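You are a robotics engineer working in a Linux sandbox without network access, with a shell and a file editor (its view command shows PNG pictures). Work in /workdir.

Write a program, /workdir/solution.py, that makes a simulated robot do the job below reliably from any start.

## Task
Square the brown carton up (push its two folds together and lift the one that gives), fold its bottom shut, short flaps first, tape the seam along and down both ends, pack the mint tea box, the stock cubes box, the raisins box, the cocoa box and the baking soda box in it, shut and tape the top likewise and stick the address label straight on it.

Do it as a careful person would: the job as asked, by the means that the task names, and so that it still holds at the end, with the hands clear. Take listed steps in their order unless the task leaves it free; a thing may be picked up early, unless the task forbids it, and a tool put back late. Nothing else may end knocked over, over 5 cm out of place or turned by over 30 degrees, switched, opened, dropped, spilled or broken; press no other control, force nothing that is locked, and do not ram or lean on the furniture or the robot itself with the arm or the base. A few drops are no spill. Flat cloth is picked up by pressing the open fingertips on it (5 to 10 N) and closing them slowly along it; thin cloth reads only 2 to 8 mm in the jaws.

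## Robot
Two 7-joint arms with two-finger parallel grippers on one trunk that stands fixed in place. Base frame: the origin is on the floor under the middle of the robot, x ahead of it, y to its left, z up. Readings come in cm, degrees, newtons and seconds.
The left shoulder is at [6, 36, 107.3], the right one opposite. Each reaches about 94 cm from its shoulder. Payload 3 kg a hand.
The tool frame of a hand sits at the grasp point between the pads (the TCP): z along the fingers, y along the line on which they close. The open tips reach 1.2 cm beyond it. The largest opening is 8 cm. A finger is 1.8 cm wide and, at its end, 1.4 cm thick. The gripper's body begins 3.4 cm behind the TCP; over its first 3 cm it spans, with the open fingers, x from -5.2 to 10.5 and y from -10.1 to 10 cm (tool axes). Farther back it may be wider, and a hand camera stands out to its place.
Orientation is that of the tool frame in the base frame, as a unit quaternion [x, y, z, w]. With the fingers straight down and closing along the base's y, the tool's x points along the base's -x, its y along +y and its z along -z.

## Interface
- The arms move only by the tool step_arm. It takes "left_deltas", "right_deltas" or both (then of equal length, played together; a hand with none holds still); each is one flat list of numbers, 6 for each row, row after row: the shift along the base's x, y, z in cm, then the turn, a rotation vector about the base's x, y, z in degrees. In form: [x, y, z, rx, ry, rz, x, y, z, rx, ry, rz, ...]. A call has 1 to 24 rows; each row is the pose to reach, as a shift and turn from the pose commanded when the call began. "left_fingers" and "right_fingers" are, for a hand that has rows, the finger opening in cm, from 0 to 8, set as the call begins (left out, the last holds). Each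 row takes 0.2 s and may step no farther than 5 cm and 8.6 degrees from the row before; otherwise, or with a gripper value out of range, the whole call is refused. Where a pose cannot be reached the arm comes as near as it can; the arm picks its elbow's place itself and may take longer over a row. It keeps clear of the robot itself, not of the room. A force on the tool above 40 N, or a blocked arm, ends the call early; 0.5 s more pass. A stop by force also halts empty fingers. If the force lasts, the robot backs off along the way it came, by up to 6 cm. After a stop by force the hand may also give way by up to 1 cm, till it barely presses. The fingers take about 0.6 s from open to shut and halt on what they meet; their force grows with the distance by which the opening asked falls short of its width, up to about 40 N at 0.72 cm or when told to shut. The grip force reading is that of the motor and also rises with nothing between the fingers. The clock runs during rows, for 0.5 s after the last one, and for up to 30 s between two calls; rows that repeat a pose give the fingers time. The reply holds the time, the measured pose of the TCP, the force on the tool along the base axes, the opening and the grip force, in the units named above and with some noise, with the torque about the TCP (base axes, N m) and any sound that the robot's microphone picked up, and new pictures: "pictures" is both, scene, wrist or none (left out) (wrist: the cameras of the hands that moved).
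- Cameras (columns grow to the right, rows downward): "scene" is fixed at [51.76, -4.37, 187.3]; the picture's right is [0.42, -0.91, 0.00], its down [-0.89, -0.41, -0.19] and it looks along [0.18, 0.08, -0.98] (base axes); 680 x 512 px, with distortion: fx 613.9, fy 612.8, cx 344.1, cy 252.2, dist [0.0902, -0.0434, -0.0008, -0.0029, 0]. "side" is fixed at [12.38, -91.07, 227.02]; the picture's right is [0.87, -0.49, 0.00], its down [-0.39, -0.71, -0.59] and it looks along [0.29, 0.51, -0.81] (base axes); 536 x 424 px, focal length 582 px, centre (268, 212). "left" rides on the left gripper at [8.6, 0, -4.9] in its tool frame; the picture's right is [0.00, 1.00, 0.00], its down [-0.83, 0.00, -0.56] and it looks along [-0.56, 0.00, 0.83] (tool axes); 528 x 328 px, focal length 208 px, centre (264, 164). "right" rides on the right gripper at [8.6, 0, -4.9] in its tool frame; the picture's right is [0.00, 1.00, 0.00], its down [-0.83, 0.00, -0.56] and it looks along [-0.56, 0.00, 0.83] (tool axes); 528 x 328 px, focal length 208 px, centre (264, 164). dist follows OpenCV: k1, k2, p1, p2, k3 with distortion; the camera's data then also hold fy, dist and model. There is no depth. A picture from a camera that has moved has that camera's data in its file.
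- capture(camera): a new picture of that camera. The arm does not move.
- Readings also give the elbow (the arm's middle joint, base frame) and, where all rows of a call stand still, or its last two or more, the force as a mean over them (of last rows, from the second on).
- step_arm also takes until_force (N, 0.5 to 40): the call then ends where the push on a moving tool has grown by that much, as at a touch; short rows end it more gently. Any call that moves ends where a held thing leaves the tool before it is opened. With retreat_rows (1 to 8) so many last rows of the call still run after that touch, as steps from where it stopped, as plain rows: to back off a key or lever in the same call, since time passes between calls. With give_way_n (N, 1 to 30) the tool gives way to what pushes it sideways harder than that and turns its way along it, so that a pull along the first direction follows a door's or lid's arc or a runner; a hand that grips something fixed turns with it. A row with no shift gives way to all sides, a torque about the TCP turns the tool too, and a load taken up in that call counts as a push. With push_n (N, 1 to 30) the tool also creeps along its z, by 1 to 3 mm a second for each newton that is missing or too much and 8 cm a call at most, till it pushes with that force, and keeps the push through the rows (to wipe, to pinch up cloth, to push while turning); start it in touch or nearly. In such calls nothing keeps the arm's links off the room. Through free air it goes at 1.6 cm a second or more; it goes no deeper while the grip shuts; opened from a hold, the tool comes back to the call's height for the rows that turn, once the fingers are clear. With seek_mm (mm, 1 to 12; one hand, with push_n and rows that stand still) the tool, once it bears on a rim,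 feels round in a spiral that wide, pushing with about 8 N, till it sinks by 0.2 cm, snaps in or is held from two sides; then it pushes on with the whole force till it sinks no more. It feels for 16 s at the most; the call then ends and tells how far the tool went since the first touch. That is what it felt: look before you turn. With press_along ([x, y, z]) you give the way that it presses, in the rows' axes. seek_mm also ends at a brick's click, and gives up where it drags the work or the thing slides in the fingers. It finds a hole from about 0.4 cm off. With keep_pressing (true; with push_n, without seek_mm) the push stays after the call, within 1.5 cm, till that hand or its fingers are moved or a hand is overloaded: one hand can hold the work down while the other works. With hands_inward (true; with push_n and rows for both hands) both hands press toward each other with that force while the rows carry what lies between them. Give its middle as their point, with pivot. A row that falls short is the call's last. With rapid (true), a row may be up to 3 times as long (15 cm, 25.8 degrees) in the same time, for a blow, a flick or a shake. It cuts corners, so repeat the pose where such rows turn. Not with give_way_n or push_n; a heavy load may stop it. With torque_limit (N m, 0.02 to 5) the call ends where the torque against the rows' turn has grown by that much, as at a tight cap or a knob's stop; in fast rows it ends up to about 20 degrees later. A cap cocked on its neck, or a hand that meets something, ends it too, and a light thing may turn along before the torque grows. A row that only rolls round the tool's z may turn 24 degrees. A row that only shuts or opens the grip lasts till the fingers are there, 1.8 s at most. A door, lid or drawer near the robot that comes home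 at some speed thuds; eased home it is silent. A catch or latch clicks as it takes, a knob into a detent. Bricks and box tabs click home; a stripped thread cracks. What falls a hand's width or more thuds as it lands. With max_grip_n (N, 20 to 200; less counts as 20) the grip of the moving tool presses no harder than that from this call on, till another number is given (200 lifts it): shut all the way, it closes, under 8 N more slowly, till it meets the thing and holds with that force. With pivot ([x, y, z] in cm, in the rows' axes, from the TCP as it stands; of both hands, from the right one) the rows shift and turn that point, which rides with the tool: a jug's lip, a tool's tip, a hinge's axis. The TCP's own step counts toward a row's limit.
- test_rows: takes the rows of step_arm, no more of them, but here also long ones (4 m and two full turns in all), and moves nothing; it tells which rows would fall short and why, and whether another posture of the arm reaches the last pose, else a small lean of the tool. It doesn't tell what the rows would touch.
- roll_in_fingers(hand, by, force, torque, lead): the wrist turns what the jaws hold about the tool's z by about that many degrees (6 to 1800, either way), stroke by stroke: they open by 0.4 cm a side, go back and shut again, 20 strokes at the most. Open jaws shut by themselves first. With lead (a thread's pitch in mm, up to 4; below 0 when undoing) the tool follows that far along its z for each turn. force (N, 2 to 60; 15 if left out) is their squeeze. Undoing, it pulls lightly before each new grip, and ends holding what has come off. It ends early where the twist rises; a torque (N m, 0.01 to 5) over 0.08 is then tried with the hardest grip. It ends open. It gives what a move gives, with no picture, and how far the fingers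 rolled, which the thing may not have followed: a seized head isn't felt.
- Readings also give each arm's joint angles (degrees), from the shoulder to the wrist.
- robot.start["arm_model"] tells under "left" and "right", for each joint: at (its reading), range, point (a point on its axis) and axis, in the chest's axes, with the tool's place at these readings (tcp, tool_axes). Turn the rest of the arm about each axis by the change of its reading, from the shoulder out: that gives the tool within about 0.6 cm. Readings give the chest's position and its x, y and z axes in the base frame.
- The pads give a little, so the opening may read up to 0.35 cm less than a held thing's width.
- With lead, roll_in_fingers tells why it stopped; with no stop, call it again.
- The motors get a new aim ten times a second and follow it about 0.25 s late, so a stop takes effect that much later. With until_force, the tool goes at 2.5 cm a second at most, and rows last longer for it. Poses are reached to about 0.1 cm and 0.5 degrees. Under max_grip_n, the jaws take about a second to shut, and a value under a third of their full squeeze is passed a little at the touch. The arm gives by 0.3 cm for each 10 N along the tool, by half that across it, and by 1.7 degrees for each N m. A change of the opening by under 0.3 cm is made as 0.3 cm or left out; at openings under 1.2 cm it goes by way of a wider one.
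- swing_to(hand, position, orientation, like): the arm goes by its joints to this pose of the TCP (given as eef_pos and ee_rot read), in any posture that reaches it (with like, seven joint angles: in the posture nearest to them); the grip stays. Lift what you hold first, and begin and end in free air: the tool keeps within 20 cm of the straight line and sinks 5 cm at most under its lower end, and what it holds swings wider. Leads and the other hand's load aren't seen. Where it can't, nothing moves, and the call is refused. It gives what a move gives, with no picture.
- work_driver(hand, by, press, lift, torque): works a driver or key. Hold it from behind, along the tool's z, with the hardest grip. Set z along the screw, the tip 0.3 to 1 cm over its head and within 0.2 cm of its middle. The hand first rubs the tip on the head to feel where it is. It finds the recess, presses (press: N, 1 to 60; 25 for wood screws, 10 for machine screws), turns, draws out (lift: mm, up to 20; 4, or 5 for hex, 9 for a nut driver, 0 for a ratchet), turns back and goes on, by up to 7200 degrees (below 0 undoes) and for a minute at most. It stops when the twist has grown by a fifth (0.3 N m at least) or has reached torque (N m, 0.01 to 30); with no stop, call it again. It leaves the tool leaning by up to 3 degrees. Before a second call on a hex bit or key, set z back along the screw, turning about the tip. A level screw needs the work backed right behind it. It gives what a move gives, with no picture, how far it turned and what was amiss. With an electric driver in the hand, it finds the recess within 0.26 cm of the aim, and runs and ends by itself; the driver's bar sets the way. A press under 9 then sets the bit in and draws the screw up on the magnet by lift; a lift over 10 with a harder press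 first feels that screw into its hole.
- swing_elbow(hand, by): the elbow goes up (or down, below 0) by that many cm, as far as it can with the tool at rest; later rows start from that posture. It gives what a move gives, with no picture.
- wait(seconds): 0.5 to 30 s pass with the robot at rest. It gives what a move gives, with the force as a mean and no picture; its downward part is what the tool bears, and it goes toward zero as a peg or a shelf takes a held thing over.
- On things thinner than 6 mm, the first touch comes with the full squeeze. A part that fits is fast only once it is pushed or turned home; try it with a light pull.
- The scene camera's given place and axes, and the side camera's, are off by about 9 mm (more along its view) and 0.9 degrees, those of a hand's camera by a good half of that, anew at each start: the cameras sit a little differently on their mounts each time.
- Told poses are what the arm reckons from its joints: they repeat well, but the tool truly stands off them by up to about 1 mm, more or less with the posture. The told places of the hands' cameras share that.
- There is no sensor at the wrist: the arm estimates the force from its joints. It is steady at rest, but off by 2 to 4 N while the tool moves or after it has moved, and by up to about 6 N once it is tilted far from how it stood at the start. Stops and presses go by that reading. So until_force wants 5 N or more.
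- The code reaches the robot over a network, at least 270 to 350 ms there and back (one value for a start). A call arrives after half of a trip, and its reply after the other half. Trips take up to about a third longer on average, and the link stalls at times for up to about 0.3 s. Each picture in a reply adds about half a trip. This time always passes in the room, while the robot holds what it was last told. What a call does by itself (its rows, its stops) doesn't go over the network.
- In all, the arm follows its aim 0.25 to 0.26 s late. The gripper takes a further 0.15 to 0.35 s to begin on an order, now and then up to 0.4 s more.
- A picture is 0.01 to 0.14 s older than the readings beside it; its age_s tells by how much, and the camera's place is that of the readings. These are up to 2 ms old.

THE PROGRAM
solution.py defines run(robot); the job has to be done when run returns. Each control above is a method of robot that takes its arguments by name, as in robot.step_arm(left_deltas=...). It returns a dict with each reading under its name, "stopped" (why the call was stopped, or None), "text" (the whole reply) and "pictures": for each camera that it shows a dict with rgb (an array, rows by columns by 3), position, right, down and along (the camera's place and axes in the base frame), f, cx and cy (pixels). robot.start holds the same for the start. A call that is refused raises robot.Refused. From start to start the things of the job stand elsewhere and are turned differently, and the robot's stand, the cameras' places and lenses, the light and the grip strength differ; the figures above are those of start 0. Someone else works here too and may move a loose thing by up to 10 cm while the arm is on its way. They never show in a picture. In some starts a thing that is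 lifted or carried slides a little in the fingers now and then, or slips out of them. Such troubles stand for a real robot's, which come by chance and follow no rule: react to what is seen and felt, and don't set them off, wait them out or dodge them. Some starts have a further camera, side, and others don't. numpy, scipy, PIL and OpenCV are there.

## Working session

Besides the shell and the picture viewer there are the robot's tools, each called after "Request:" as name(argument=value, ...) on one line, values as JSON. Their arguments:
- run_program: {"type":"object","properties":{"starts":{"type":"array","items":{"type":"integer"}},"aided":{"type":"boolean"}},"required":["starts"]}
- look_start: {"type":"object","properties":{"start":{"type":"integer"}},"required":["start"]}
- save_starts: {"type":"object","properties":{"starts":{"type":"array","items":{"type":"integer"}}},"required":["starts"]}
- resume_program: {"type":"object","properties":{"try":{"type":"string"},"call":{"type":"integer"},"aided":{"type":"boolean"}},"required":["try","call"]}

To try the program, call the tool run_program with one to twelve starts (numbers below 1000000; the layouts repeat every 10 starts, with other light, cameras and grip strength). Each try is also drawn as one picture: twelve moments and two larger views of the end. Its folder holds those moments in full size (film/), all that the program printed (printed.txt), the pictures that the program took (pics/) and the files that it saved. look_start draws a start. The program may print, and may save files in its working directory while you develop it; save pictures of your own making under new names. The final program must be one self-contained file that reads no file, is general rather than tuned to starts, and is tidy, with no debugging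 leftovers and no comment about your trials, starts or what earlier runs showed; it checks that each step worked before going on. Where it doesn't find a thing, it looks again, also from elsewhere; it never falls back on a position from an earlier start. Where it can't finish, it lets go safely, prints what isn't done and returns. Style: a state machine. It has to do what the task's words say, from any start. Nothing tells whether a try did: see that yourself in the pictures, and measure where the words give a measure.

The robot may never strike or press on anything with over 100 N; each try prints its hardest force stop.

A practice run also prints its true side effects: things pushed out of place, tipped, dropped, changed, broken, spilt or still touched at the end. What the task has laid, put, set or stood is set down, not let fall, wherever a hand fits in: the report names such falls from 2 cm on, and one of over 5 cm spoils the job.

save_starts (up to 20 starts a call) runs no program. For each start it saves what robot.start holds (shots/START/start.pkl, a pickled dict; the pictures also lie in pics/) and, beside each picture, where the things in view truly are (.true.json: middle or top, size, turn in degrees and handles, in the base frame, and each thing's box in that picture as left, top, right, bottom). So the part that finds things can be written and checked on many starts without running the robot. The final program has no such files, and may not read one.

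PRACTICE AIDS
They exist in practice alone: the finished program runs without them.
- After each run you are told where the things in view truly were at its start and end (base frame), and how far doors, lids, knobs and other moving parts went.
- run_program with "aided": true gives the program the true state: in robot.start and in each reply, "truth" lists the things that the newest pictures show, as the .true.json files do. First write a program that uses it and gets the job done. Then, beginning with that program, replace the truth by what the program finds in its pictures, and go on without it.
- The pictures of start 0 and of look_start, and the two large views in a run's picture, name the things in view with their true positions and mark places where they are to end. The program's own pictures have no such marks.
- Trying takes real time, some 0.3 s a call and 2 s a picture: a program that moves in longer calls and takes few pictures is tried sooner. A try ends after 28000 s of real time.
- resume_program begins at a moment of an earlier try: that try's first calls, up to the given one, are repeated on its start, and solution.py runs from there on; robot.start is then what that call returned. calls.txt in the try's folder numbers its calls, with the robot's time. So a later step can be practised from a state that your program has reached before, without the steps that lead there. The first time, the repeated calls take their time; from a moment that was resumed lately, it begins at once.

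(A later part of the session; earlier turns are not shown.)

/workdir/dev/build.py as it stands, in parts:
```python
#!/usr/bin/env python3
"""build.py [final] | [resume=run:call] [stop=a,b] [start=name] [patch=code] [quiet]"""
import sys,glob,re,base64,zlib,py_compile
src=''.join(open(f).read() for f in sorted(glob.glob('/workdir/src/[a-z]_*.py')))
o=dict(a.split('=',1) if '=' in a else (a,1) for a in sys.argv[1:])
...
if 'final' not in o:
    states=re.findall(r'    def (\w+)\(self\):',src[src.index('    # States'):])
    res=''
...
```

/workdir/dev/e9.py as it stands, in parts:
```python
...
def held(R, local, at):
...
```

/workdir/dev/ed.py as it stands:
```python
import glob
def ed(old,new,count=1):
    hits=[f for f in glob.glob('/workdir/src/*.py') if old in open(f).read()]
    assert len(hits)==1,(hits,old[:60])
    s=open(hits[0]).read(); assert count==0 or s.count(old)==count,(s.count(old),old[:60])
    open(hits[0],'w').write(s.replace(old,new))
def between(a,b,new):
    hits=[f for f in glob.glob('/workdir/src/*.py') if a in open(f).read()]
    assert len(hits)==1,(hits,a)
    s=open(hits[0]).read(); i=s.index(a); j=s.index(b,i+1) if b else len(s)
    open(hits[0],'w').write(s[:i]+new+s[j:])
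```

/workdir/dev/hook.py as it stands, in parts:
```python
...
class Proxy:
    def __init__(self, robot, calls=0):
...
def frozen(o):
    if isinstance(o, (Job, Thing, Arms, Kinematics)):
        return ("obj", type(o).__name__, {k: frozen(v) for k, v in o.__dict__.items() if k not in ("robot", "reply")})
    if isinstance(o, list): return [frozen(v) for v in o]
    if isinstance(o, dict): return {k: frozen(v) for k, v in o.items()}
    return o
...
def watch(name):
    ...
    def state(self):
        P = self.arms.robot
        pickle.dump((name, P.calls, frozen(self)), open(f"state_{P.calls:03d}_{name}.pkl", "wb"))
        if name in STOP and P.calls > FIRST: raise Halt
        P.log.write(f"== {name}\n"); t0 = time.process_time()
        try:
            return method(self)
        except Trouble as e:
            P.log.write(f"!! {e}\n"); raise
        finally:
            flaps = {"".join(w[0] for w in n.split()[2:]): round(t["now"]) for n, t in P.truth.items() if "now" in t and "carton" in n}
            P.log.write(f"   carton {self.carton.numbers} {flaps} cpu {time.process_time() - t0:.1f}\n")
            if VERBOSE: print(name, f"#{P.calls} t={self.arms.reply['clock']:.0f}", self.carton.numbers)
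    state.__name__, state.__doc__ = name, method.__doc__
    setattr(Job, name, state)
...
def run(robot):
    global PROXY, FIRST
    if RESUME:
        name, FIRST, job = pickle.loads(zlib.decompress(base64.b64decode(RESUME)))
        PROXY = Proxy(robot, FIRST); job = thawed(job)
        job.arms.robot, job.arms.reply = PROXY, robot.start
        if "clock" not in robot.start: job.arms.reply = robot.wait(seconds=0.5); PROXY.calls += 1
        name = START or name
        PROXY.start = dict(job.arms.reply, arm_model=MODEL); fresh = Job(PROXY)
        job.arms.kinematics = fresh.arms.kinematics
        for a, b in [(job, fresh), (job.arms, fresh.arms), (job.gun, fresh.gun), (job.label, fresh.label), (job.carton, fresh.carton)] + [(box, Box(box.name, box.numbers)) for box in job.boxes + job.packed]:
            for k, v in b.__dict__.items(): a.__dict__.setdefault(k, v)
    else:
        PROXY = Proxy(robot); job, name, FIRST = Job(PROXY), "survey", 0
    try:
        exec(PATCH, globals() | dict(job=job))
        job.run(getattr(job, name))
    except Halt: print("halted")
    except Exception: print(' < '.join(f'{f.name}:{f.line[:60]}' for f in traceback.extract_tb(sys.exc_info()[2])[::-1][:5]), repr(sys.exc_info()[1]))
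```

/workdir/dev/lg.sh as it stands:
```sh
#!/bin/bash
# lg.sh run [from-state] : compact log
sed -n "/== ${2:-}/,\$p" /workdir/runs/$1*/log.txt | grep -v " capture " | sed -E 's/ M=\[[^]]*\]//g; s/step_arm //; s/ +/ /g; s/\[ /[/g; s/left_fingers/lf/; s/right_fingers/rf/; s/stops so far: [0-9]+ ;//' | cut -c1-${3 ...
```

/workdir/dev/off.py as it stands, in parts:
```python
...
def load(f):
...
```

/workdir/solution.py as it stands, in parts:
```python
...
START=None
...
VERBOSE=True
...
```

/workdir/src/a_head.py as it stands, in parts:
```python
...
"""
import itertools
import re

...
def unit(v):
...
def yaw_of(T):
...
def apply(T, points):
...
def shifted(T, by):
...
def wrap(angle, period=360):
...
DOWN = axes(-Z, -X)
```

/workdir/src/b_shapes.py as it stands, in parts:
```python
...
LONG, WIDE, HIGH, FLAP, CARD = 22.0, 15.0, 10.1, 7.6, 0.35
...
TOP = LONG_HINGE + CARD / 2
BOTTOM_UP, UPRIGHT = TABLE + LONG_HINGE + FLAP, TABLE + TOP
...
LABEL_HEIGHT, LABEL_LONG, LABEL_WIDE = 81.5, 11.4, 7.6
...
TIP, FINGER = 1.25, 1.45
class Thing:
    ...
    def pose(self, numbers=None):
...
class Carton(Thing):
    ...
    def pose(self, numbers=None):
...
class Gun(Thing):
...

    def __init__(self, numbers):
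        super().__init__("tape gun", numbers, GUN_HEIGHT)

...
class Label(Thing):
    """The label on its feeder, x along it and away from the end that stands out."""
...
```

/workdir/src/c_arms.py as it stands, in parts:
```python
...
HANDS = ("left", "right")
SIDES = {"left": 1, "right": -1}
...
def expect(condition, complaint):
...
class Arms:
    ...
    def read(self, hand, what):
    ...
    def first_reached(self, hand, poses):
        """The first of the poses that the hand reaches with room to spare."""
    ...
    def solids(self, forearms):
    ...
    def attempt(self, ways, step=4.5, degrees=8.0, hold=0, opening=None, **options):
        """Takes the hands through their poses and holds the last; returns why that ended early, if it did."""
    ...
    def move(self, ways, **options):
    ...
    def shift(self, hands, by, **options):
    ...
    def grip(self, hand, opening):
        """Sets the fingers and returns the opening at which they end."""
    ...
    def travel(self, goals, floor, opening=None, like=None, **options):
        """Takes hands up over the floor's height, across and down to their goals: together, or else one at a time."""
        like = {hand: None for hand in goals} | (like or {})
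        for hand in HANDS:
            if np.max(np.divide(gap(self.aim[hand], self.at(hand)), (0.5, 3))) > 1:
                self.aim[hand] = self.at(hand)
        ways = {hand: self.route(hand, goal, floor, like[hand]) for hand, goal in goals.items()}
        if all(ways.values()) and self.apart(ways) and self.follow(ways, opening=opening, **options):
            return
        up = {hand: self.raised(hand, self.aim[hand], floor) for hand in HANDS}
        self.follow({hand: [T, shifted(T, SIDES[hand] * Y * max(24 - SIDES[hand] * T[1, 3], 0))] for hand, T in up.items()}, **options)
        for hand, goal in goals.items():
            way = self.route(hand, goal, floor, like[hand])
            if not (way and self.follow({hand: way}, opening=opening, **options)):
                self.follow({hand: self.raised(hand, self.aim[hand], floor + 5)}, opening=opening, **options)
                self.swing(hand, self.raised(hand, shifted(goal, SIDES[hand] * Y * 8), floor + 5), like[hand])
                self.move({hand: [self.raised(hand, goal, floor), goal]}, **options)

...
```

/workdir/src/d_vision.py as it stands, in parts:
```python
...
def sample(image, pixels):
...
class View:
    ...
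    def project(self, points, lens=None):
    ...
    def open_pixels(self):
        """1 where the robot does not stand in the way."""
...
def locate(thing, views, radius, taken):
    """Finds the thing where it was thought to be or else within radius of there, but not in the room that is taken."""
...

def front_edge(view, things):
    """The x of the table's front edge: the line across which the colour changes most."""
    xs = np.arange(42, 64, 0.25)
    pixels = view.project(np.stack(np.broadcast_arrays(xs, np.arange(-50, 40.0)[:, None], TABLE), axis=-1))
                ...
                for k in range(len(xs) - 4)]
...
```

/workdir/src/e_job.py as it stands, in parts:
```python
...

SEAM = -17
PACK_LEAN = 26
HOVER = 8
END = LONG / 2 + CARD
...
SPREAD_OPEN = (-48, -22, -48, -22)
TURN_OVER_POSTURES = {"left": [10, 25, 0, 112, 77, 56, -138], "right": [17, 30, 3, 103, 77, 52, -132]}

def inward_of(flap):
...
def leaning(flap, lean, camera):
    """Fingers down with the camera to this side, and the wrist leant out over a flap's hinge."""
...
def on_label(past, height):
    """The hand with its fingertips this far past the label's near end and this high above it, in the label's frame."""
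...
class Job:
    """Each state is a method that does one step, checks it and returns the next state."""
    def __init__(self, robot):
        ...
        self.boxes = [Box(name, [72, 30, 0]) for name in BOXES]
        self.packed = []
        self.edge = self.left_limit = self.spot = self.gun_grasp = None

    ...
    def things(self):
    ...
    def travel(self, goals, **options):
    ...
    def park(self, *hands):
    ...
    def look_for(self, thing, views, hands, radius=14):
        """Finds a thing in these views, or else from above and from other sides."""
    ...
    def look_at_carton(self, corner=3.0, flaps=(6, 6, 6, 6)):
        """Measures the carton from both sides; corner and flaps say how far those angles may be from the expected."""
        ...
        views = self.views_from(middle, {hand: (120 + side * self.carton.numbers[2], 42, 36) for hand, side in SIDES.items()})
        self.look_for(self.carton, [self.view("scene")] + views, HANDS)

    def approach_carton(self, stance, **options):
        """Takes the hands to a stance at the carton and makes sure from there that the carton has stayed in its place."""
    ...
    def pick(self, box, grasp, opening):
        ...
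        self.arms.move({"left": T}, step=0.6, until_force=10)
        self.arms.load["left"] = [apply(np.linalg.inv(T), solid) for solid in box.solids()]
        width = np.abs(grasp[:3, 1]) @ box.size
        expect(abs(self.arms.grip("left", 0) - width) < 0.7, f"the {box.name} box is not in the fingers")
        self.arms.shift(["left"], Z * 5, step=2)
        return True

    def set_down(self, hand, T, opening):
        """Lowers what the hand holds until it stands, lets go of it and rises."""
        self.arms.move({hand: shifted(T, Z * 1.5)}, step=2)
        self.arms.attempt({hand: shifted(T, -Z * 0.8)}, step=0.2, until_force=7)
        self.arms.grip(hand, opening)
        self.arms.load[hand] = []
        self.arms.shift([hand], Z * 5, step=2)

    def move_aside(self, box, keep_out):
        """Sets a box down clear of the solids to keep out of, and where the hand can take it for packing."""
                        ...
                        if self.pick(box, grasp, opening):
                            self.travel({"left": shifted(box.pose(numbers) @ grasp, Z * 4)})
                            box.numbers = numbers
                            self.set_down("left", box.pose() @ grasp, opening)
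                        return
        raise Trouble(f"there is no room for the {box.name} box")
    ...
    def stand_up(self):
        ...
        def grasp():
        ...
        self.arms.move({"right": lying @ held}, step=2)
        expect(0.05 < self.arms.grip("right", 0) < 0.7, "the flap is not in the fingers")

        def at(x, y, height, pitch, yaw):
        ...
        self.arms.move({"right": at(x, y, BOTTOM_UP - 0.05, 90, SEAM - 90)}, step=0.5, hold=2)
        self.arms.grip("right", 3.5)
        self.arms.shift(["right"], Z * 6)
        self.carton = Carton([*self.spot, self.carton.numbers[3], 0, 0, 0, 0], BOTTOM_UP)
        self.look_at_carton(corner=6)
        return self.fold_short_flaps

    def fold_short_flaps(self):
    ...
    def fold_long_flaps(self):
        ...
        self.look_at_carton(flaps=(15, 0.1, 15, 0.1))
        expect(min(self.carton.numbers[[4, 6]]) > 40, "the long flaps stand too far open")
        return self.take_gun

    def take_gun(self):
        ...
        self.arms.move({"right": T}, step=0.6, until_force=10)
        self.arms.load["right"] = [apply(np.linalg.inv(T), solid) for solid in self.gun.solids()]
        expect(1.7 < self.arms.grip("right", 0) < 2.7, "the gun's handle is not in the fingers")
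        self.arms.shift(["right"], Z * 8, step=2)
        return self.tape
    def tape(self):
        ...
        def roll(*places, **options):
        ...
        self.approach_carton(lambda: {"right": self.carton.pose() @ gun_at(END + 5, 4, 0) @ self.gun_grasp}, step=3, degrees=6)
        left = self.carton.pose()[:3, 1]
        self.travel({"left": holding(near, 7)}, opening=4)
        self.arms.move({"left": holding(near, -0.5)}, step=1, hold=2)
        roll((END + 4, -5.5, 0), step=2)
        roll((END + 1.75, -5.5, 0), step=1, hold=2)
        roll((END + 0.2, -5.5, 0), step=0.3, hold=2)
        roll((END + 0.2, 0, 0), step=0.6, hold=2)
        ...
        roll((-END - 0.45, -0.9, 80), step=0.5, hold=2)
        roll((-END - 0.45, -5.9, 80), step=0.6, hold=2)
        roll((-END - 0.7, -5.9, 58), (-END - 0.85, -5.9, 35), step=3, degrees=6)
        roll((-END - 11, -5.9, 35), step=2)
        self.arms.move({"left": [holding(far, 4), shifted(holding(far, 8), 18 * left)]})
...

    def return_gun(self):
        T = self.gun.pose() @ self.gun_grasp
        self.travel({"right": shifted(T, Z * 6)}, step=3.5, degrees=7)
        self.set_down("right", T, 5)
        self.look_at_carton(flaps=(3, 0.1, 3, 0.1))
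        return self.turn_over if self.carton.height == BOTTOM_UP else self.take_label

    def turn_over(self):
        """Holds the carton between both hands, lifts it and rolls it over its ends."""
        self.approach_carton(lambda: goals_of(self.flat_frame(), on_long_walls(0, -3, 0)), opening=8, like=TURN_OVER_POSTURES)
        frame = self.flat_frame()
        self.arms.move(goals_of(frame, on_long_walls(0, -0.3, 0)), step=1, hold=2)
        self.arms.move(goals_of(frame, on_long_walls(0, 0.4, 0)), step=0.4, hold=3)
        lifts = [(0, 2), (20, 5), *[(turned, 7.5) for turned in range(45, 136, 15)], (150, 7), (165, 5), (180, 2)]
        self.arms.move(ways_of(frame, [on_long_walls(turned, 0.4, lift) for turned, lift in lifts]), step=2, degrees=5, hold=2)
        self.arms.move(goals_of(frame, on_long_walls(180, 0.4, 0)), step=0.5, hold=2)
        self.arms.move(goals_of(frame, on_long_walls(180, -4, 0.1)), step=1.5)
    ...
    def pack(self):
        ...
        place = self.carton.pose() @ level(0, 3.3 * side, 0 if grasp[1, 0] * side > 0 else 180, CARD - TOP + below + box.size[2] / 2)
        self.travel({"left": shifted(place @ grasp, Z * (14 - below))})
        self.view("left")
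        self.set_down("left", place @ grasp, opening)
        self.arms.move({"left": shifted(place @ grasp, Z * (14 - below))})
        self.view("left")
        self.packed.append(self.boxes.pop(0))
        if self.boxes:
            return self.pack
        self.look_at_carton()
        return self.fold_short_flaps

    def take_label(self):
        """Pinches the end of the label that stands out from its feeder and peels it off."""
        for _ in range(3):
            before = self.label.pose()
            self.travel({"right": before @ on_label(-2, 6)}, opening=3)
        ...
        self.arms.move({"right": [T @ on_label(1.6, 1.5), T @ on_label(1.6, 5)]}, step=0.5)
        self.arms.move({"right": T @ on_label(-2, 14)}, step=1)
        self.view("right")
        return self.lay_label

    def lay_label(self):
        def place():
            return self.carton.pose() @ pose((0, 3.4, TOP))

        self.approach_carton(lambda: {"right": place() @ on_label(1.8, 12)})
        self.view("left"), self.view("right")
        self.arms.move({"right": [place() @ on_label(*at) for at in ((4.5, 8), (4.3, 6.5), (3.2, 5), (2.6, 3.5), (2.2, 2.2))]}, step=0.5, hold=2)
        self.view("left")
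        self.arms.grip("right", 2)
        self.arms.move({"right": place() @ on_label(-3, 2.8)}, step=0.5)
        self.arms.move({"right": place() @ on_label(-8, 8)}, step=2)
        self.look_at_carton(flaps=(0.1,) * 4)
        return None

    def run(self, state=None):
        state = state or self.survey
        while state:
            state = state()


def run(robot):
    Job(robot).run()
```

View /workdir/v/a.png

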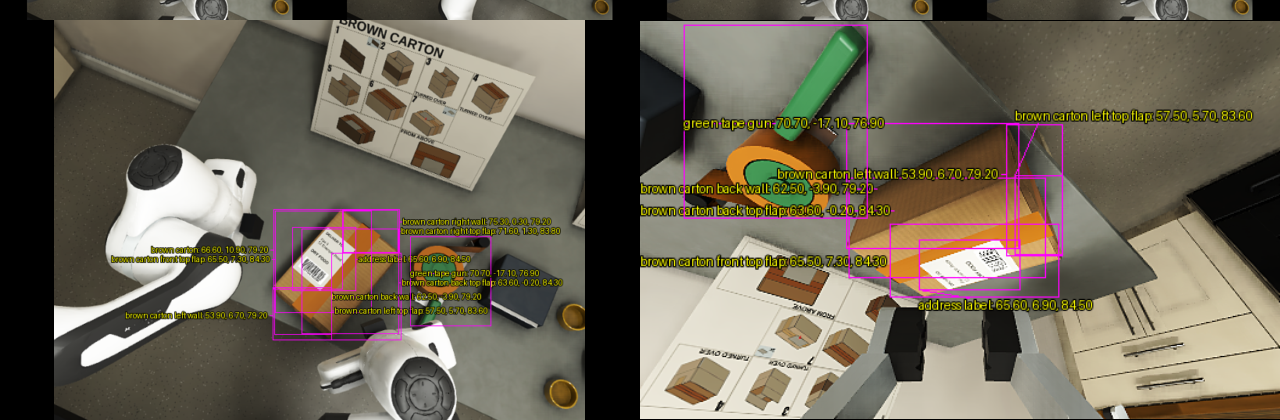

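```bash
cd /workdir/dev; python3 - <<'E'
from ed import *
ed('''def front_edge(view, things):''','''def bare_places(carton, views):
    """How many places along the seam and down the ends are seen without tape, which is redder than the card beside it."""
    places = [((x, 0, TOP), Z) for x in range(-10, 11, 2)]
    places += [((end * END, 0, TOP - depth), end * X) for end in (-1, 1) for depth in (1.5, 3.7)]
    bare = 0
    for point, normal in places:
        across, contrasts = apply(carton.pose(), point + np.outer((-1, 0, 1, -5, -4, 4, 5), Y)), []
        for view in views:
            pixels = view.project(across)
            if unit(view.told[:3, 3] - across[1]) @ carton.pose()[:3, :3] @ normal > 0.3 and sample(view.open_pixels(), pixels).min() > 0.5:
                red, _, blue = np.log(sample(view.rgb, pixels) + 8).T
                contrasts.append(np.median((red - blue)[:3]) - np.median((red - blue)[3:]))
        bare += max(contrasts, default=1) < 0.18
    return bare


def front_edge(view, things):''')
ed('''        self.look_for(self.carton, [self.view("scene")] + views, HANDS)

''','''        views.insert(0, self.view("scene"))
        self.look_for(self.carton, views, HANDS)
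        return views

''')
ed('''        self.packed = []
''','''        self.packed, self.held, self.steps = [], {}, list(STEPS)
''')
ed('''SEAM = -17
''','''STEPS = ("square the carton up", "fold its bottom shut", "tape its bottom", "pack the boxes", "fold its top shut",
         "tape its top", "stick the label on")
TRIES = 4
SEAM = -17
LABEL_PLACE = pose((0, 3.4, TOP))
''')
ed('''        self.arms.load["left"] = [apply(np.linalg.inv(T), solid) for solid in box.solids()]
        width = np.abs(grasp[:3, 1]) @ box.size
        expect(abs(self.arms.grip("left", 0) - width) < 0.7, f"the {box.name} box is not in the fingers")
''','''        self.take("left", box, np.abs(grasp[:3, 1]) @ box.size, opening)
''')
ed('''    def set_down(self, hand, T, opening):
        """Lowers what the hand holds until it stands, lets go of it and rises."""
        self.arms.move({hand: shifted(T, Z * 1.5)}, step=2)
        self.arms.attempt({hand: shifted(T, -Z * 0.8)}, step=0.2, until_force=7)
        self.arms.grip(hand, opening)
        self.arms.load[hand] = []
        self.arms.shift([hand], Z * 5, step=2)

''','')
ed('''    # Boxes

''','''    # Holding

    def take(self, hand, thing, width, opening):
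        """Shuts the fingers on a thing of this width and notes where it came from."""
        T = self.arms.aim[hand]
        self.held[hand] = Held(thing, T, width, opening)
        self.arms.load[hand] = [apply(np.linalg.inv(T), solid) for solid in thing.solids()]
        self.arms.grip(hand, 0)
        expect(self.holds(hand), f"the {thing.name} is not in the fingers")

    def holds(self, hand):
        return abs(self.arms.read(hand, "opening") - self.held[hand].width) < min(0.6, self.held[hand].width - 0.08)

    def let_go(self, hand):
        self.arms.load[hand] = []
        self.arms.grip(hand, self.held.pop(hand).opening)

    def set_down(self, hand, T):
        """Carries what the hand holds to this pose of the hand, lowers it until it stands, lets go and rises."""
        self.travel({hand: shifted(T, Z * 3)}, step=3.5, degrees=7)
        expect(self.holds(hand), f"the {self.held[hand].thing.name} has left the fingers")
        self.arms.attempt({hand: shifted(T, -Z * 1.5)}, step=0.2, until_force=7)
        self.let_go(hand)
        self.arms.shift([hand], Z * 5, step=2)

    # Boxes

''')
ed('''                            self.travel({"left": shifted(box.pose(numbers) @ grasp, Z * 4)})
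                            box.numbers = numbers
                            self.set_down("left", box.pose() @ grasp, opening)
''','''                            self.set_down("left", box.pose(numbers) @ grasp)
                            box.numbers = numbers
''')
ed('''        expect(0.05 < self.arms.grip("right", 0) < 0.7, "the flap is not in the fingers")
''','''        self.take("right", self.carton, CARD, 3.5)
''')
ed('''        self.arms.grip("right", 3.5)
        self.arms.shift(["right"], Z * 6)
''','''        self.let_go("right")
        self.arms.shift(["right"], Z * 6)
''')
ed('''        self.arms.load["right"] = [apply(np.linalg.inv(T), solid) for solid in self.gun.solids()]
        expect(1.7 < self.arms.grip("right", 0) < 2.7, "the gun's handle is not in the fingers")
''','''        self.take("right", self.gun, 2.2, 5)
''')
between('''    def return_gun(self):''','''    def turn_over(self):''','''    def return_gun(self):
        self.set_down("right", self.held["right"].origin)
        return self.check_tape

    def check_tape(self):
        """Looks at the seam and at both ends, and has them taped again where tape is missing."""
        views = self.look_at_carton(flaps=(15, 0.1, 15, 0.1))
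        expect(min(self.carton.numbers[[4, 6]]) > 84, "the long flaps are not shut")
        self.travel({hand: self.arms.first_reached(hand, (
            self.carton.pose() @ pose(Z * (TOP + 8) - inward_of(flap) * (END + 1), leaning(flap, lean, -inward_of(flap)))
            for lean in range(0, -41, -5))) for hand, flap in (("right", 1), ("left", 3))}, opening=8)
        expect(not bare_places(self.carton, views + [self.view(hand) for hand in HANDS]), "tape is missing")
        self.done("tape its top" if self.carton.height == UPRIGHT else "tape its bottom")
        return self.take_label if self.carton.height == UPRIGHT else self.turn_over

''')
ed('''        self.travel({"left": shifted(place @ grasp, Z * (14 - below))})
        self.view("left")
        self.set_down("left", place @ grasp, opening)
        self.arms.move({"left": shifted(place @ grasp, Z * (14 - below))})
        self.view("left")
        self.packed.append(self.boxes.pop(0))
        if self.boxes:
            return self.pack
        self.look_at_carton()
''','''        self.set_down("left", place @ grasp)
        self.packed.append(self.boxes.pop(0))
        if self.boxes:
            return self.pack
        self.done("pack the boxes")
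        self.look_at_carton()
''')
ed('''        self.look_at_carton(corner=6)
        return self.fold_short_flaps''','''        self.look_at_carton(corner=6)
        self.done("square the carton up")
        return self.fold_short_flaps''')
ed('''"the long flaps stand too far open")
''','''"the long flaps stand too far open")
        self.done("fold its top shut" if self.carton.height == UPRIGHT else "fold its bottom shut")
''')
between('''        self.arms.move({"right": T @ on_label(-2, 14)}, step=1)''',None,'''        self.arms.move({"right": T @ on_label(-2, 14)}, step=1)
        return self.lay_label

    def lay_label(self):
        """Sets the label's far end on the carton, rolls the rest down and lets go."""
        self.approach_carton(lambda: {"right": self.carton.pose() @ LABEL_PLACE @ on_label(1.8, 12)})
        place = self.carton.pose() @ LABEL_PLACE
        self.arms.move({"right": [place @ on_label(*at) for at in ((4.5, 8), (4.3, 6.5), (3.2, 5), (2.6, 3.5), (2.2, 2.2))]}, step=0.5, hold=2)
        self.arms.grip("right", 2)
        self.arms.move({"right": place @ on_label(-3, 2.8)}, step=0.5)
        self.arms.move({"right": place @ on_label(-8, 8)}, step=2)
        return self.press_label

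    def press_label(self):
        """Finds the label on the carton and presses it on from end to end."""
        views = self.look_at_carton(flaps=(0.1,) * 4)
        place = self.carton.pose() @ LABEL_PLACE
        label = Label([*place[:2, 3], yaw_of(place)], place[2, 3])
        expect(locate(label, views, 8, []), "the label is not on the carton")

        def touch(x, height):
            return label.pose() @ pose((x, 0, TIP + height), DOWN)

        self.travel({"right": touch(5, 2)}, opening=3)
        for x in np.linspace(5, -5, 7):
            self.arms.move({"right": [touch(x, 1), touch(x, 0.2), touch(x, -0.5)]}, step=0.8, hold=3)
            self.arms.move({"right": touch(x, 1)}, step=0.8)
        expect(abs(wrap(label.numbers[2] - yaw_of(place))) < 8, "the label is not straight")
        self.done("stick the label on")
        return None

    # The machine

    def done(self, step):
        self.steps = [other for other in self.steps if other != step]

    def clear_hands(self):
        """Puts back what the hands hold and takes them away from the work."""
        self.arms.aim = {hand: self.arms.at(hand) for hand in HANDS}
        for hand in list(self.held):
            if self.holds(hand):
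                self.set_down(hand, self.held[hand].origin)
            else:
                self.let_go(hand)
        self.park()

    def state_after_trouble(self, state):
        """Looks at how the carton stands now and returns the state to go on with."""
        if state in (self.survey, self.make_room, self.pack):
            return state
        self.look_at_carton(corner=12, flaps=(20,) * 4)
        if not self.carton.height:
            return self.stand_up if abs(self.carton.numbers[3] - 90) < 15 else self.make_room
        if state in (self.fold_long_flaps, self.take_gun, self.tape, self.return_gun, self.check_tape):
            return self.take_gun if min(self.carton.numbers[[4, 6]]) > 40 else self.fold_long_flaps
        return state

    def run(self, state=None):
        state, troubles = state or self.survey, collections.Counter()
        try:
            while state:
                try:
                    state = state()
                except Trouble as trouble:
                    print(f"{state.__name__}: {trouble}")
                    troubles[state.__name__] += 1
                    self.clear_hands()
                    expect(troubles[state.__name__] < TRIES, "too many tries")
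                    state = self.state_after_trouble(state)
            self.clear_hands()
        except Trouble as trouble:
            print(f"Giving up: {trouble}")
        print(f"Not done: {'; '.join(self.steps)}" if self.steps else "The carton is packed, taped and labelled.")


def run(robot):
    Job(robot).run()
''')
ed('''    def __init__(self, numbers):
        super().__init__("label", numbers, LABEL_HEIGHT)''','''    def __init__(self, numbers, height=LABEL_HEIGHT):
        super().__init__("label", numbers, height)''')
ed("import itertools\n","import collections\nimport itertools\n")
ed('''TURN_OVER_POSTURES = {''','''Held = collections.namedtuple("Held", "thing origin width opening")
TURN_OVER_POSTURES = {''')
ed('''        roll((END + 4, -5.5, 0), step=2)
        roll((END + 1.75, -5.5, 0), step=1, hold=2)
        roll((END + 0.2, -5.5, 0), step=0.3, hold=2)''','''        roll((END + 4, -depth, 0), step=2)
        roll((END + 1.75, -depth, 0), step=1, hold=2)
        roll((END + 0.2, -depth, 0), step=0.3, hold=2)''')
ed('''        roll((-END - 0.45, -5.9, 80), step=0.6, hold=2)
        roll((-END - 0.7, -5.9, 58), (-END - 0.85, -5.9, 35), step=3, degrees=6)
        roll((-END - 11, -5.9, 35), step=2)''','''        roll((-END - 0.45, -depth, 80), step=0.6, hold=2)
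        roll((-END - 0.7, -depth, 58), (-END - 0.85, -depth, 35), step=3, degrees=6)
        roll((-END - 11, -depth, 35), step=2)''')
ed('''        left = self.carton.pose()[:3, 1]
''','''        left, depth = self.carton.pose()[:3, 1], 4.0 if self.carton.height == UPRIGHT else 5.6
''')
s=open('hook.py').read()
s=s.replace('''    if isinstance(o, list): return [frozen(v) for v in o]
''','''    if isinstance(o, Held): return ("held", o.thing.name, o[1:])
    if isinstance(o, list): return [frozen(v) for v in o]
''')
s=s.replace('''        name = START or name
''','''        job.held = {h: Held(next(t for t in job.things() if t.name == v[1]), *v[2]) for h, v in job.__dict__.get("held", {}).items()}
        name = START or name
''')
s=s.replace('''            if VERBOSE: print(name, f"#{P.calls} t={self.arms.reply['clock']:.0f}", self.carton.numbers)
''','')
open('hook.py','w').write(s)
s=open('build.py').read()
s=s.replace("src[src.index('    # States'):]","src[src.index('    # States'):src.index('    # The machine')]")
open('build.py','w').write(s)
E
./build.py resume=043:288
```

```text
/workdir/runs/043_start1/state_288_take_gun.pkl
```

Request:
resume_program(try="runs/043_start1", call=288, aided=true)

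```text
start 1: the program ran to its end; ended at 855 s after 84 calls; force stops 0; side effects: none; picture: runs/047_start1/film.png
truly, at the start (base frame, cm): brown carton middle [71.0, 15.5, 74.2], turned -90.0 degrees; mint tea box middle [83.2, 30.3, 76.0], turned 168.0 degrees; brown carton inside top [66.5, 15.5, 81.8], turned -90.0 degrees; stock cubes box middle [59.7, 45.1, 75.3], turned 111.0 degrees; raisins box middle [69.4, 36.4, 75.6], turned 167.0 degrees; cocoa box middle [82.6, 39.1, 76.0], turned 175.0 degrees; baking soda box middle [89.3, 21.3, 75.5], turned -49.0 degrees; address label middle [74.1, -33.5, 81.5], turned -95.0 degrees; brown carton back bottom flap middle [62.1, 0.5, 75.1], turned to 0.0 degrees (shut 90.0, open 0.0); green tape gun middle [70.5, -17.2, 76.9], turned -7.0 degrees; brown carton left bottom flap middle [62.5, 19.0, 74.8], turned to 0.0 degrees (shut 90.0, open 0.0); brown carton back wall middle [71.0, 0.5, 75.1], turned to 178.0 degrees (shut 90.0, open 0.0); brown carton front bottom flap middle [62.1, 15.5, 74.2], turned to 0.0 degrees (shut 90.0, open 0.0); brown carton left wall middle [71.0, 19.0, 74.8], turned to 2.0 degrees (shut 90.0, open 0.0); label feeder middle [76.7, -33.7, 77.7], turned -95.0 degrees; brown carton back top flap middle [79.9, 0.5, 75.1], turned to 0.0 degrees (shut 90.0, open 0.0)
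truly, at the end (base frame, cm): brown carton middle [66.7, 10.9, 79.2], turned -17.0 degrees; address label middle [65.9, 7.0, 84.5], turned -107.0 degrees; brown carton left top flap middle [57.6, 5.8, 83.6], turned to 94.8 degrees (shut 90.0, open 0.0); brown carton left wall middle [53.9, 6.8, 79.2], turned to 88.6 degrees (shut 90.0, open 0.0); yellow ramekin middle [61.0, -48.0, 75.6], turned -90.0 degrees; drawer peg middle [59.0, -61.9, 78.9], turned -90.0 degrees
truly, parts that move: brown carton back bottom flap turns from 90 (shut) to 0 (open) degrees: 0 at the start, 0 to 90 on the way, 90 at the end; brown carton left bottom flap turns from 90 (shut) to 0 (open) degrees: 0 at the start, 0 to 0 on the way, 0 at the end; brown carton back wall turns from 90 (shut) to 0 (open) degrees: 178 at the start, 91.4 to 178 on the way, 91.4 at the end; brown carton front bottom flap turns from 90 (shut) to 0 (open) degrees: 0 at the start, 0 to 0 on the way, 0 at the end; brown carton left wall turns from 90 (shut) to 0 (open) degrees: 2 at the start, 2 to 88.6 on the way, 88.6 at the end; brown carton back top flap turns from 90 (shut) to 0 (open) degrees: 0 at the start, 0 to 90.4 on the way, 90.2 at the end; brown carton front top flap turns from 90 (shut) to 0 (open) degrees: 51.1 at the start, 51.1 to 90.5 on the way, 90.4 at the end; brown carton left top flap turns from 90 (shut) to 0 (open) degrees: 94.8 at the start, 94.8 to 94.8 on the way, 94.8 at the end
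lay_label: a move ended early: out of reach
Not done: square the carton up; fold its bottom shut; tape its bottom; pack the boxes; fold its top shut
```

```bash
cd /workdir; dev/lg.sh 047 tape 200 | sed -E 's/ t=[0-9.]+//; s/ q=\[[^]]*\]//g; s/ \(right hand\): the force on the tool changed.*/ TOUCH/' | grep -v "^ carton" | grep -E "==|!!|heard|fit|leant" ; dev/lg.sh 047 press_label 150 | sed -E 's/ t=[0-9.]+//; s/ q=\[[^]]*\]//g' | head -12
```

```text
== tape
 fit carton 1 views [64.4 3.5 -16.9 91.4 53.5 94.8 52.5 95. ] -> [64.4 3.6 -16.9 91.5 53.4 94.8 52.5 95. ] 1.00
#302 |r n=8 p=[78.8 -0.9 98.3] F=[3.1 1.5 -2.4] o=2.23 heard: rip
#303 |r n=9 p=[78.7 -0.8 102.5] F=[1. 0.1 0.2] o=2.25 heard: rip
#304 |r n=22 p=[69.3 2.1 103.7] F=[-0.6 1.5 5.4] o=2.18 heard: rip, rip, rip
#308 |r n=19 p=[56.9 5.8 103.3] F=[-2.5 1.9 2.6] o=2.18 heard: rip, rip, rip
#310 |r n=6 p=[36.4 12.1 89.8] F=[-10.5 3. 0.8] o=2.21 heard: rip
#311 |r n=8 p=[36.4 12.1 86.8] F=[-7.1 2.9 1. ] o=2.21 heard: rip
#312 |r n=8 p=[45.4 9.4 97. ] F=[-3.8 4. 0.3] o=2.23 heard: snap
== return_gun
== check_tape
 fit carton 3 views [64.4 3.5 -16.9 91.4 90. 90. 90. 90. ] -> [64.5 3.4 -16.6 91.1 85. 90. 85. 90. ] 0.89
== take_label
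 fit label 1 views [74. -33.4 -5.1] -> [73.9 -33.7 -4.9] 0.96
== lay_label
!! a move ended early: out of reach
 fit carton 3 views [64.5 3.4 -16.6 91.1 85. 90. 85. 90. ] -> [64.5 3.5 -16.6 91.1 85.4 90.9 84.5 90. ] 0.90
== lay_label
 fit carton 1 views [64.5 3.5 -16.6 91.1 85.4 90.9 84.5 90. ] -> [64.5 3.5 -16.6 91.1 85.4 90.9 84.5 90. ] 0.92
== press_label
 fit carton 3 views [64.5 3.5 -16.6 91.1 85.4 90.9 84.5 90. ] -> [64.5 3.5 -16.6 91.2 85.4 90.9 84.5 90. ] 0.84
 fit label 3 views [65.4 6.7 -16.6] -> [65.7 7. -16.6] 0.86
== press_label
#353 |l n=9 p=[60.5 20.4 100.6] F=[0.5 -0.1 -0.2] o=7.98 |r n=9 p=[51.9 -8.4 100.7] F=[-1.7 0.4 -0.8] o=2.04 q
 fit carton 3 views [64.5 3.5 -16.6 91.1 85.4 90.9 84.5 90. ] -> [64.5 3.5 -16.6 91.2 85.4 90.9 84.5 90. ] 0.84
 fit label 3 views [65.4 6.7 -16.6] -> [65.7 7. -16.6] 0.86
#357 rf=3.0 |r n=10 p=[70.5 5.6 87.7] F=[-1.8 -2. 0.3] o=3.02 
#358 |r n=7 p=[70.5 5.6 85.7] F=[-3.4 -0.7 9.2] o=2.98 
#359 |r n=2 p=[70.5 5.6 86.7] F=[1.2 0.2 -1.2] o=3.02 
#360 |r n=8 p=[68.9 6.1 85.7] F=[-3.7 -2.3 9.1] o=2.96 
#361 |r n=2 p=[68.8 6.1 86.7] F=[0.2 -1.1 -2.4] o=3.02 
#362 |r n=8 p=[67.2 6.5 85.7] F=[-3. -2.6 9.8] o=2.98 
#363 |r n=2 p=[67.2 6.6 86.7] F=[-1.4 -1.5 -0.6] o=3.02 
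#364 |r n=8 p=[65.6 7.1 85.7] F=[-4.7 -0.4 8.6] o=3.0 
```

```bash
cd /workdir; dev/lg.sh 047 take_label 330 | sed -E 's/ t=[0-9.]+//' | grep -v "^ carton" | head -22; dev/lg.sh 044 lay_label 230 | sed -E 's/ t=[0-9.]+//' | grep -v "^ carton" | head -8
```

```text
== take_label
#329 rf=3.0 |r n=13 p=[65.5 -32.6 88.4] F=[-0.8 -0.4 0.2] o=2.96 q=[53, 41, -60, 134, -45, -31, -20] 
 fit label 1 views [74. -33.4 -5.1] -> [73.9 -33.7 -4.9] 0.96
#331 |r n=10 p=[68.9 -33.3 82.5] F=[-3.5 0.4 -0.8] o=2.96 q=[39, 46, -43, 127, -30, -30, -35] 
#332 rf=0.0 |r n=4 p=[68.8 -33.3 83.1] F=[-6.4 -0.8 9.3] o=0.61 q=[40, 46, -44, 127, -29, -31, -36] 
#333 |r n=10 p=[68.9 -33.2 87.4] F=[-2.7 0. -1.5] o=0.02 q=[39, 37, -44, 129, -34, -25, -36] 
#334 |r n=10 p=[65.3 -32.9 96.4] F=[-1. -0.9 -2.4] o=0.02 q=[52, 18, -55, 139, -37, -14, -42] 
== lay_label
#335 |l n=4 p=[52.5 24. 92.4] F=[2.4 1.3 1.1] o=7.98 q=[10, 2, 5, 141, 0, 37, -2] |r n=4 p=[65.3 -32.9 96.4] F=[-1.5 0.3 -1.5] o=0.02 q=[51, 18, -55, 139, -37, -14, -42] 
#336 |r n=12 p=[61.2 4.8 97.3] F=[-1.6 -2.4 -0.6] o=0.02 q=[92, 38, -57, 112, -13, 25, -16] right hand out of reach, approached as far as the arm can: row 12 (row 12: the arm would meet the other arm; short by 3.3 cm and 1.0 degrees)
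#337 |r n=1 p=[61.2 4.8 97.3] F=[-1.2 -3.4 -0.6] o=0.02 q=[92, 38, -57, 112, -13, 25, -16] 
#338 swing_to hand=right |r n=0 p=[60.9 0.1 97.3] F=[-0.5 -0.2 -1.1] o=0.02 q=[38, 19, 0, 115, -63, 37, 14] 
#339 |r n=2 p=[60.9 4.8 97.4] F=[-1.8 -2.5 0.4] o=0.02 q=[40, 23, 2, 108, -60, 42, 13] right hand out of reach, approached as far as the arm can: row 2 (row 2: the arm would meet the other arm; short by 3.3 cm and 0.0 degrees)
!! a move ended early: out of reach
#340 |l n=12 p=[36. 34. 106.] F=[2.2 -0.5 0.3] o=7.98 q=[3, -46, 0, 160, 1, 66, 3] |r n=12 p=[36. -34. 106.] F=[-0.5 0.8 -1.4] o=0.02 q=[20, -48, -15, 160, -12, 67, 14] 
#341 |l n=12 p=[60.5 20.2 100.5] F=[1.1 1.3 -1. ] o=7.98 q=[22, 5, -8, 124, 18, 46, -75] |r n=12 p=[51.9 -8.4 100.6] F=[-0.8 0.5 -0.6] o=0.02 q=[46, -3, -16, 136, 4, 33, -16] 
 fit carton 3 views [64.5 3.4 -16.6 91.1 85. 90. 85. 90. ] -> [64.5 3.5 -16.6 91.1 85.4 90.9 84.5 90. ] 0.90
== lay_label
#345 |l n=4 p=[60.5 24.1 100.6] F=[0.9 -0.3 -0.7] o=7.98 q=[20, 4, -10, 126, 18, 47, -79] |r n=4 p=[51.9 -24.1 100.6] F=[0. 1.8 -0.3] o=0.02 q=[37, -14, -24, 147, 2, 33, -32] 
#346 |r n=9 p=[60.9 8.1 97.3] F=[-2.3 -1.6 -0.2] o=0.02 q=[55, 27, -13, 103, -51, 40, 9] 
 fit carton 1 views [64.5 3.5 -16.6 91.1 85.4 90.9 84.5 90. ] -> [64.5 3.5 -16.6 91.1 85.4 90.9 84.5 90. ] 0.92
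#348 |r n=24 p=[61.4 8. 88. ] F=[-2.2 -2.6 -0.2] o=0.02 q=[56, 37, -15, 102, -56, 34, 18] 
== lay_label
#332 |l n=1 p=[60.4 23.9 100.6] F=[1.3 -0.2 -1.9] o=3.99 q=[1, 4, 8, 126, 17, 47, -79] |r n=1 p=[65.4 -33. 96.4] F=[-1.7 -0.8 -0.7] o=0.04 q=[9, 13, -15, 125, -107, -2, 19] 
#333 |r n=12 p=[60.9 8.1 97.3] F=[-2.3 -0.8 -2.3] o=0.04 q=[38, 27, 7, 102, -61, 47, 13] 
 fit carton 1 views [64.4 3.5 -16.7 91.1 90.4 90. 90.1 90. ] -> [64.4 3.5 -16.7 91.1 90.4 90. 90.1 90. ] 0.90
#337 |r n=24 p=[61.4 8. 88. ] F=[-1.4 -0.6 -1.3] o=0.04 q=[40, 36, 4, 100, -68, 42, 22] 
#338 |r n=3 p=[61.3 8. 87.5] F=[-0.1 -1.7 -0.6] o=0.04 q=[40, 37, 4, 100, -68, 42, 23] 
#340 rf=2.0 |r n=4 p=[61.2 8. 87.5] F=[-1.8 -1.4 -0.3] o=2.04 q=[40, 37, 4, 100, -68, 42, 23] 
#341 |r n=11 p=[56.3 9.5 88.2] F=[-1.5 -1.4 0.4] o=2.04 q=[43, 33, 6, 105, -68, 45, 27] 
```

```bash
cd /workdir/dev; python3 - <<'E'
from ed import *
ed("max(24 - SIDES[hand] * T[1, 3], 0)","max(32 - SIDES[hand] * T[1, 3], 0)")
ed('''        left, depth = self.carton.pose()[:3, 1], 4.0 if self.carton.height == UPRIGHT else 5.6
''','''        left, depth = self.carton.pose()[:3, 1], 4.8
''')
ed('''        expect(min(self.carton.numbers[[4, 6]]) > 84, "the long flaps are not shut")
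''','''        expect(min(self.carton.numbers[[4, 6]]) > 72, "the long flaps are not shut")
        self.carton.numbers[4:] = 90
''')
ed('''        """Pinches the end of the label that stands out from its feeder and peels it off."""
''','''        """Pinches the end of the label that stands out from its feeder and peels it off."""
        self.park()
''')
E
./build.py
```

```text
(no output)
```

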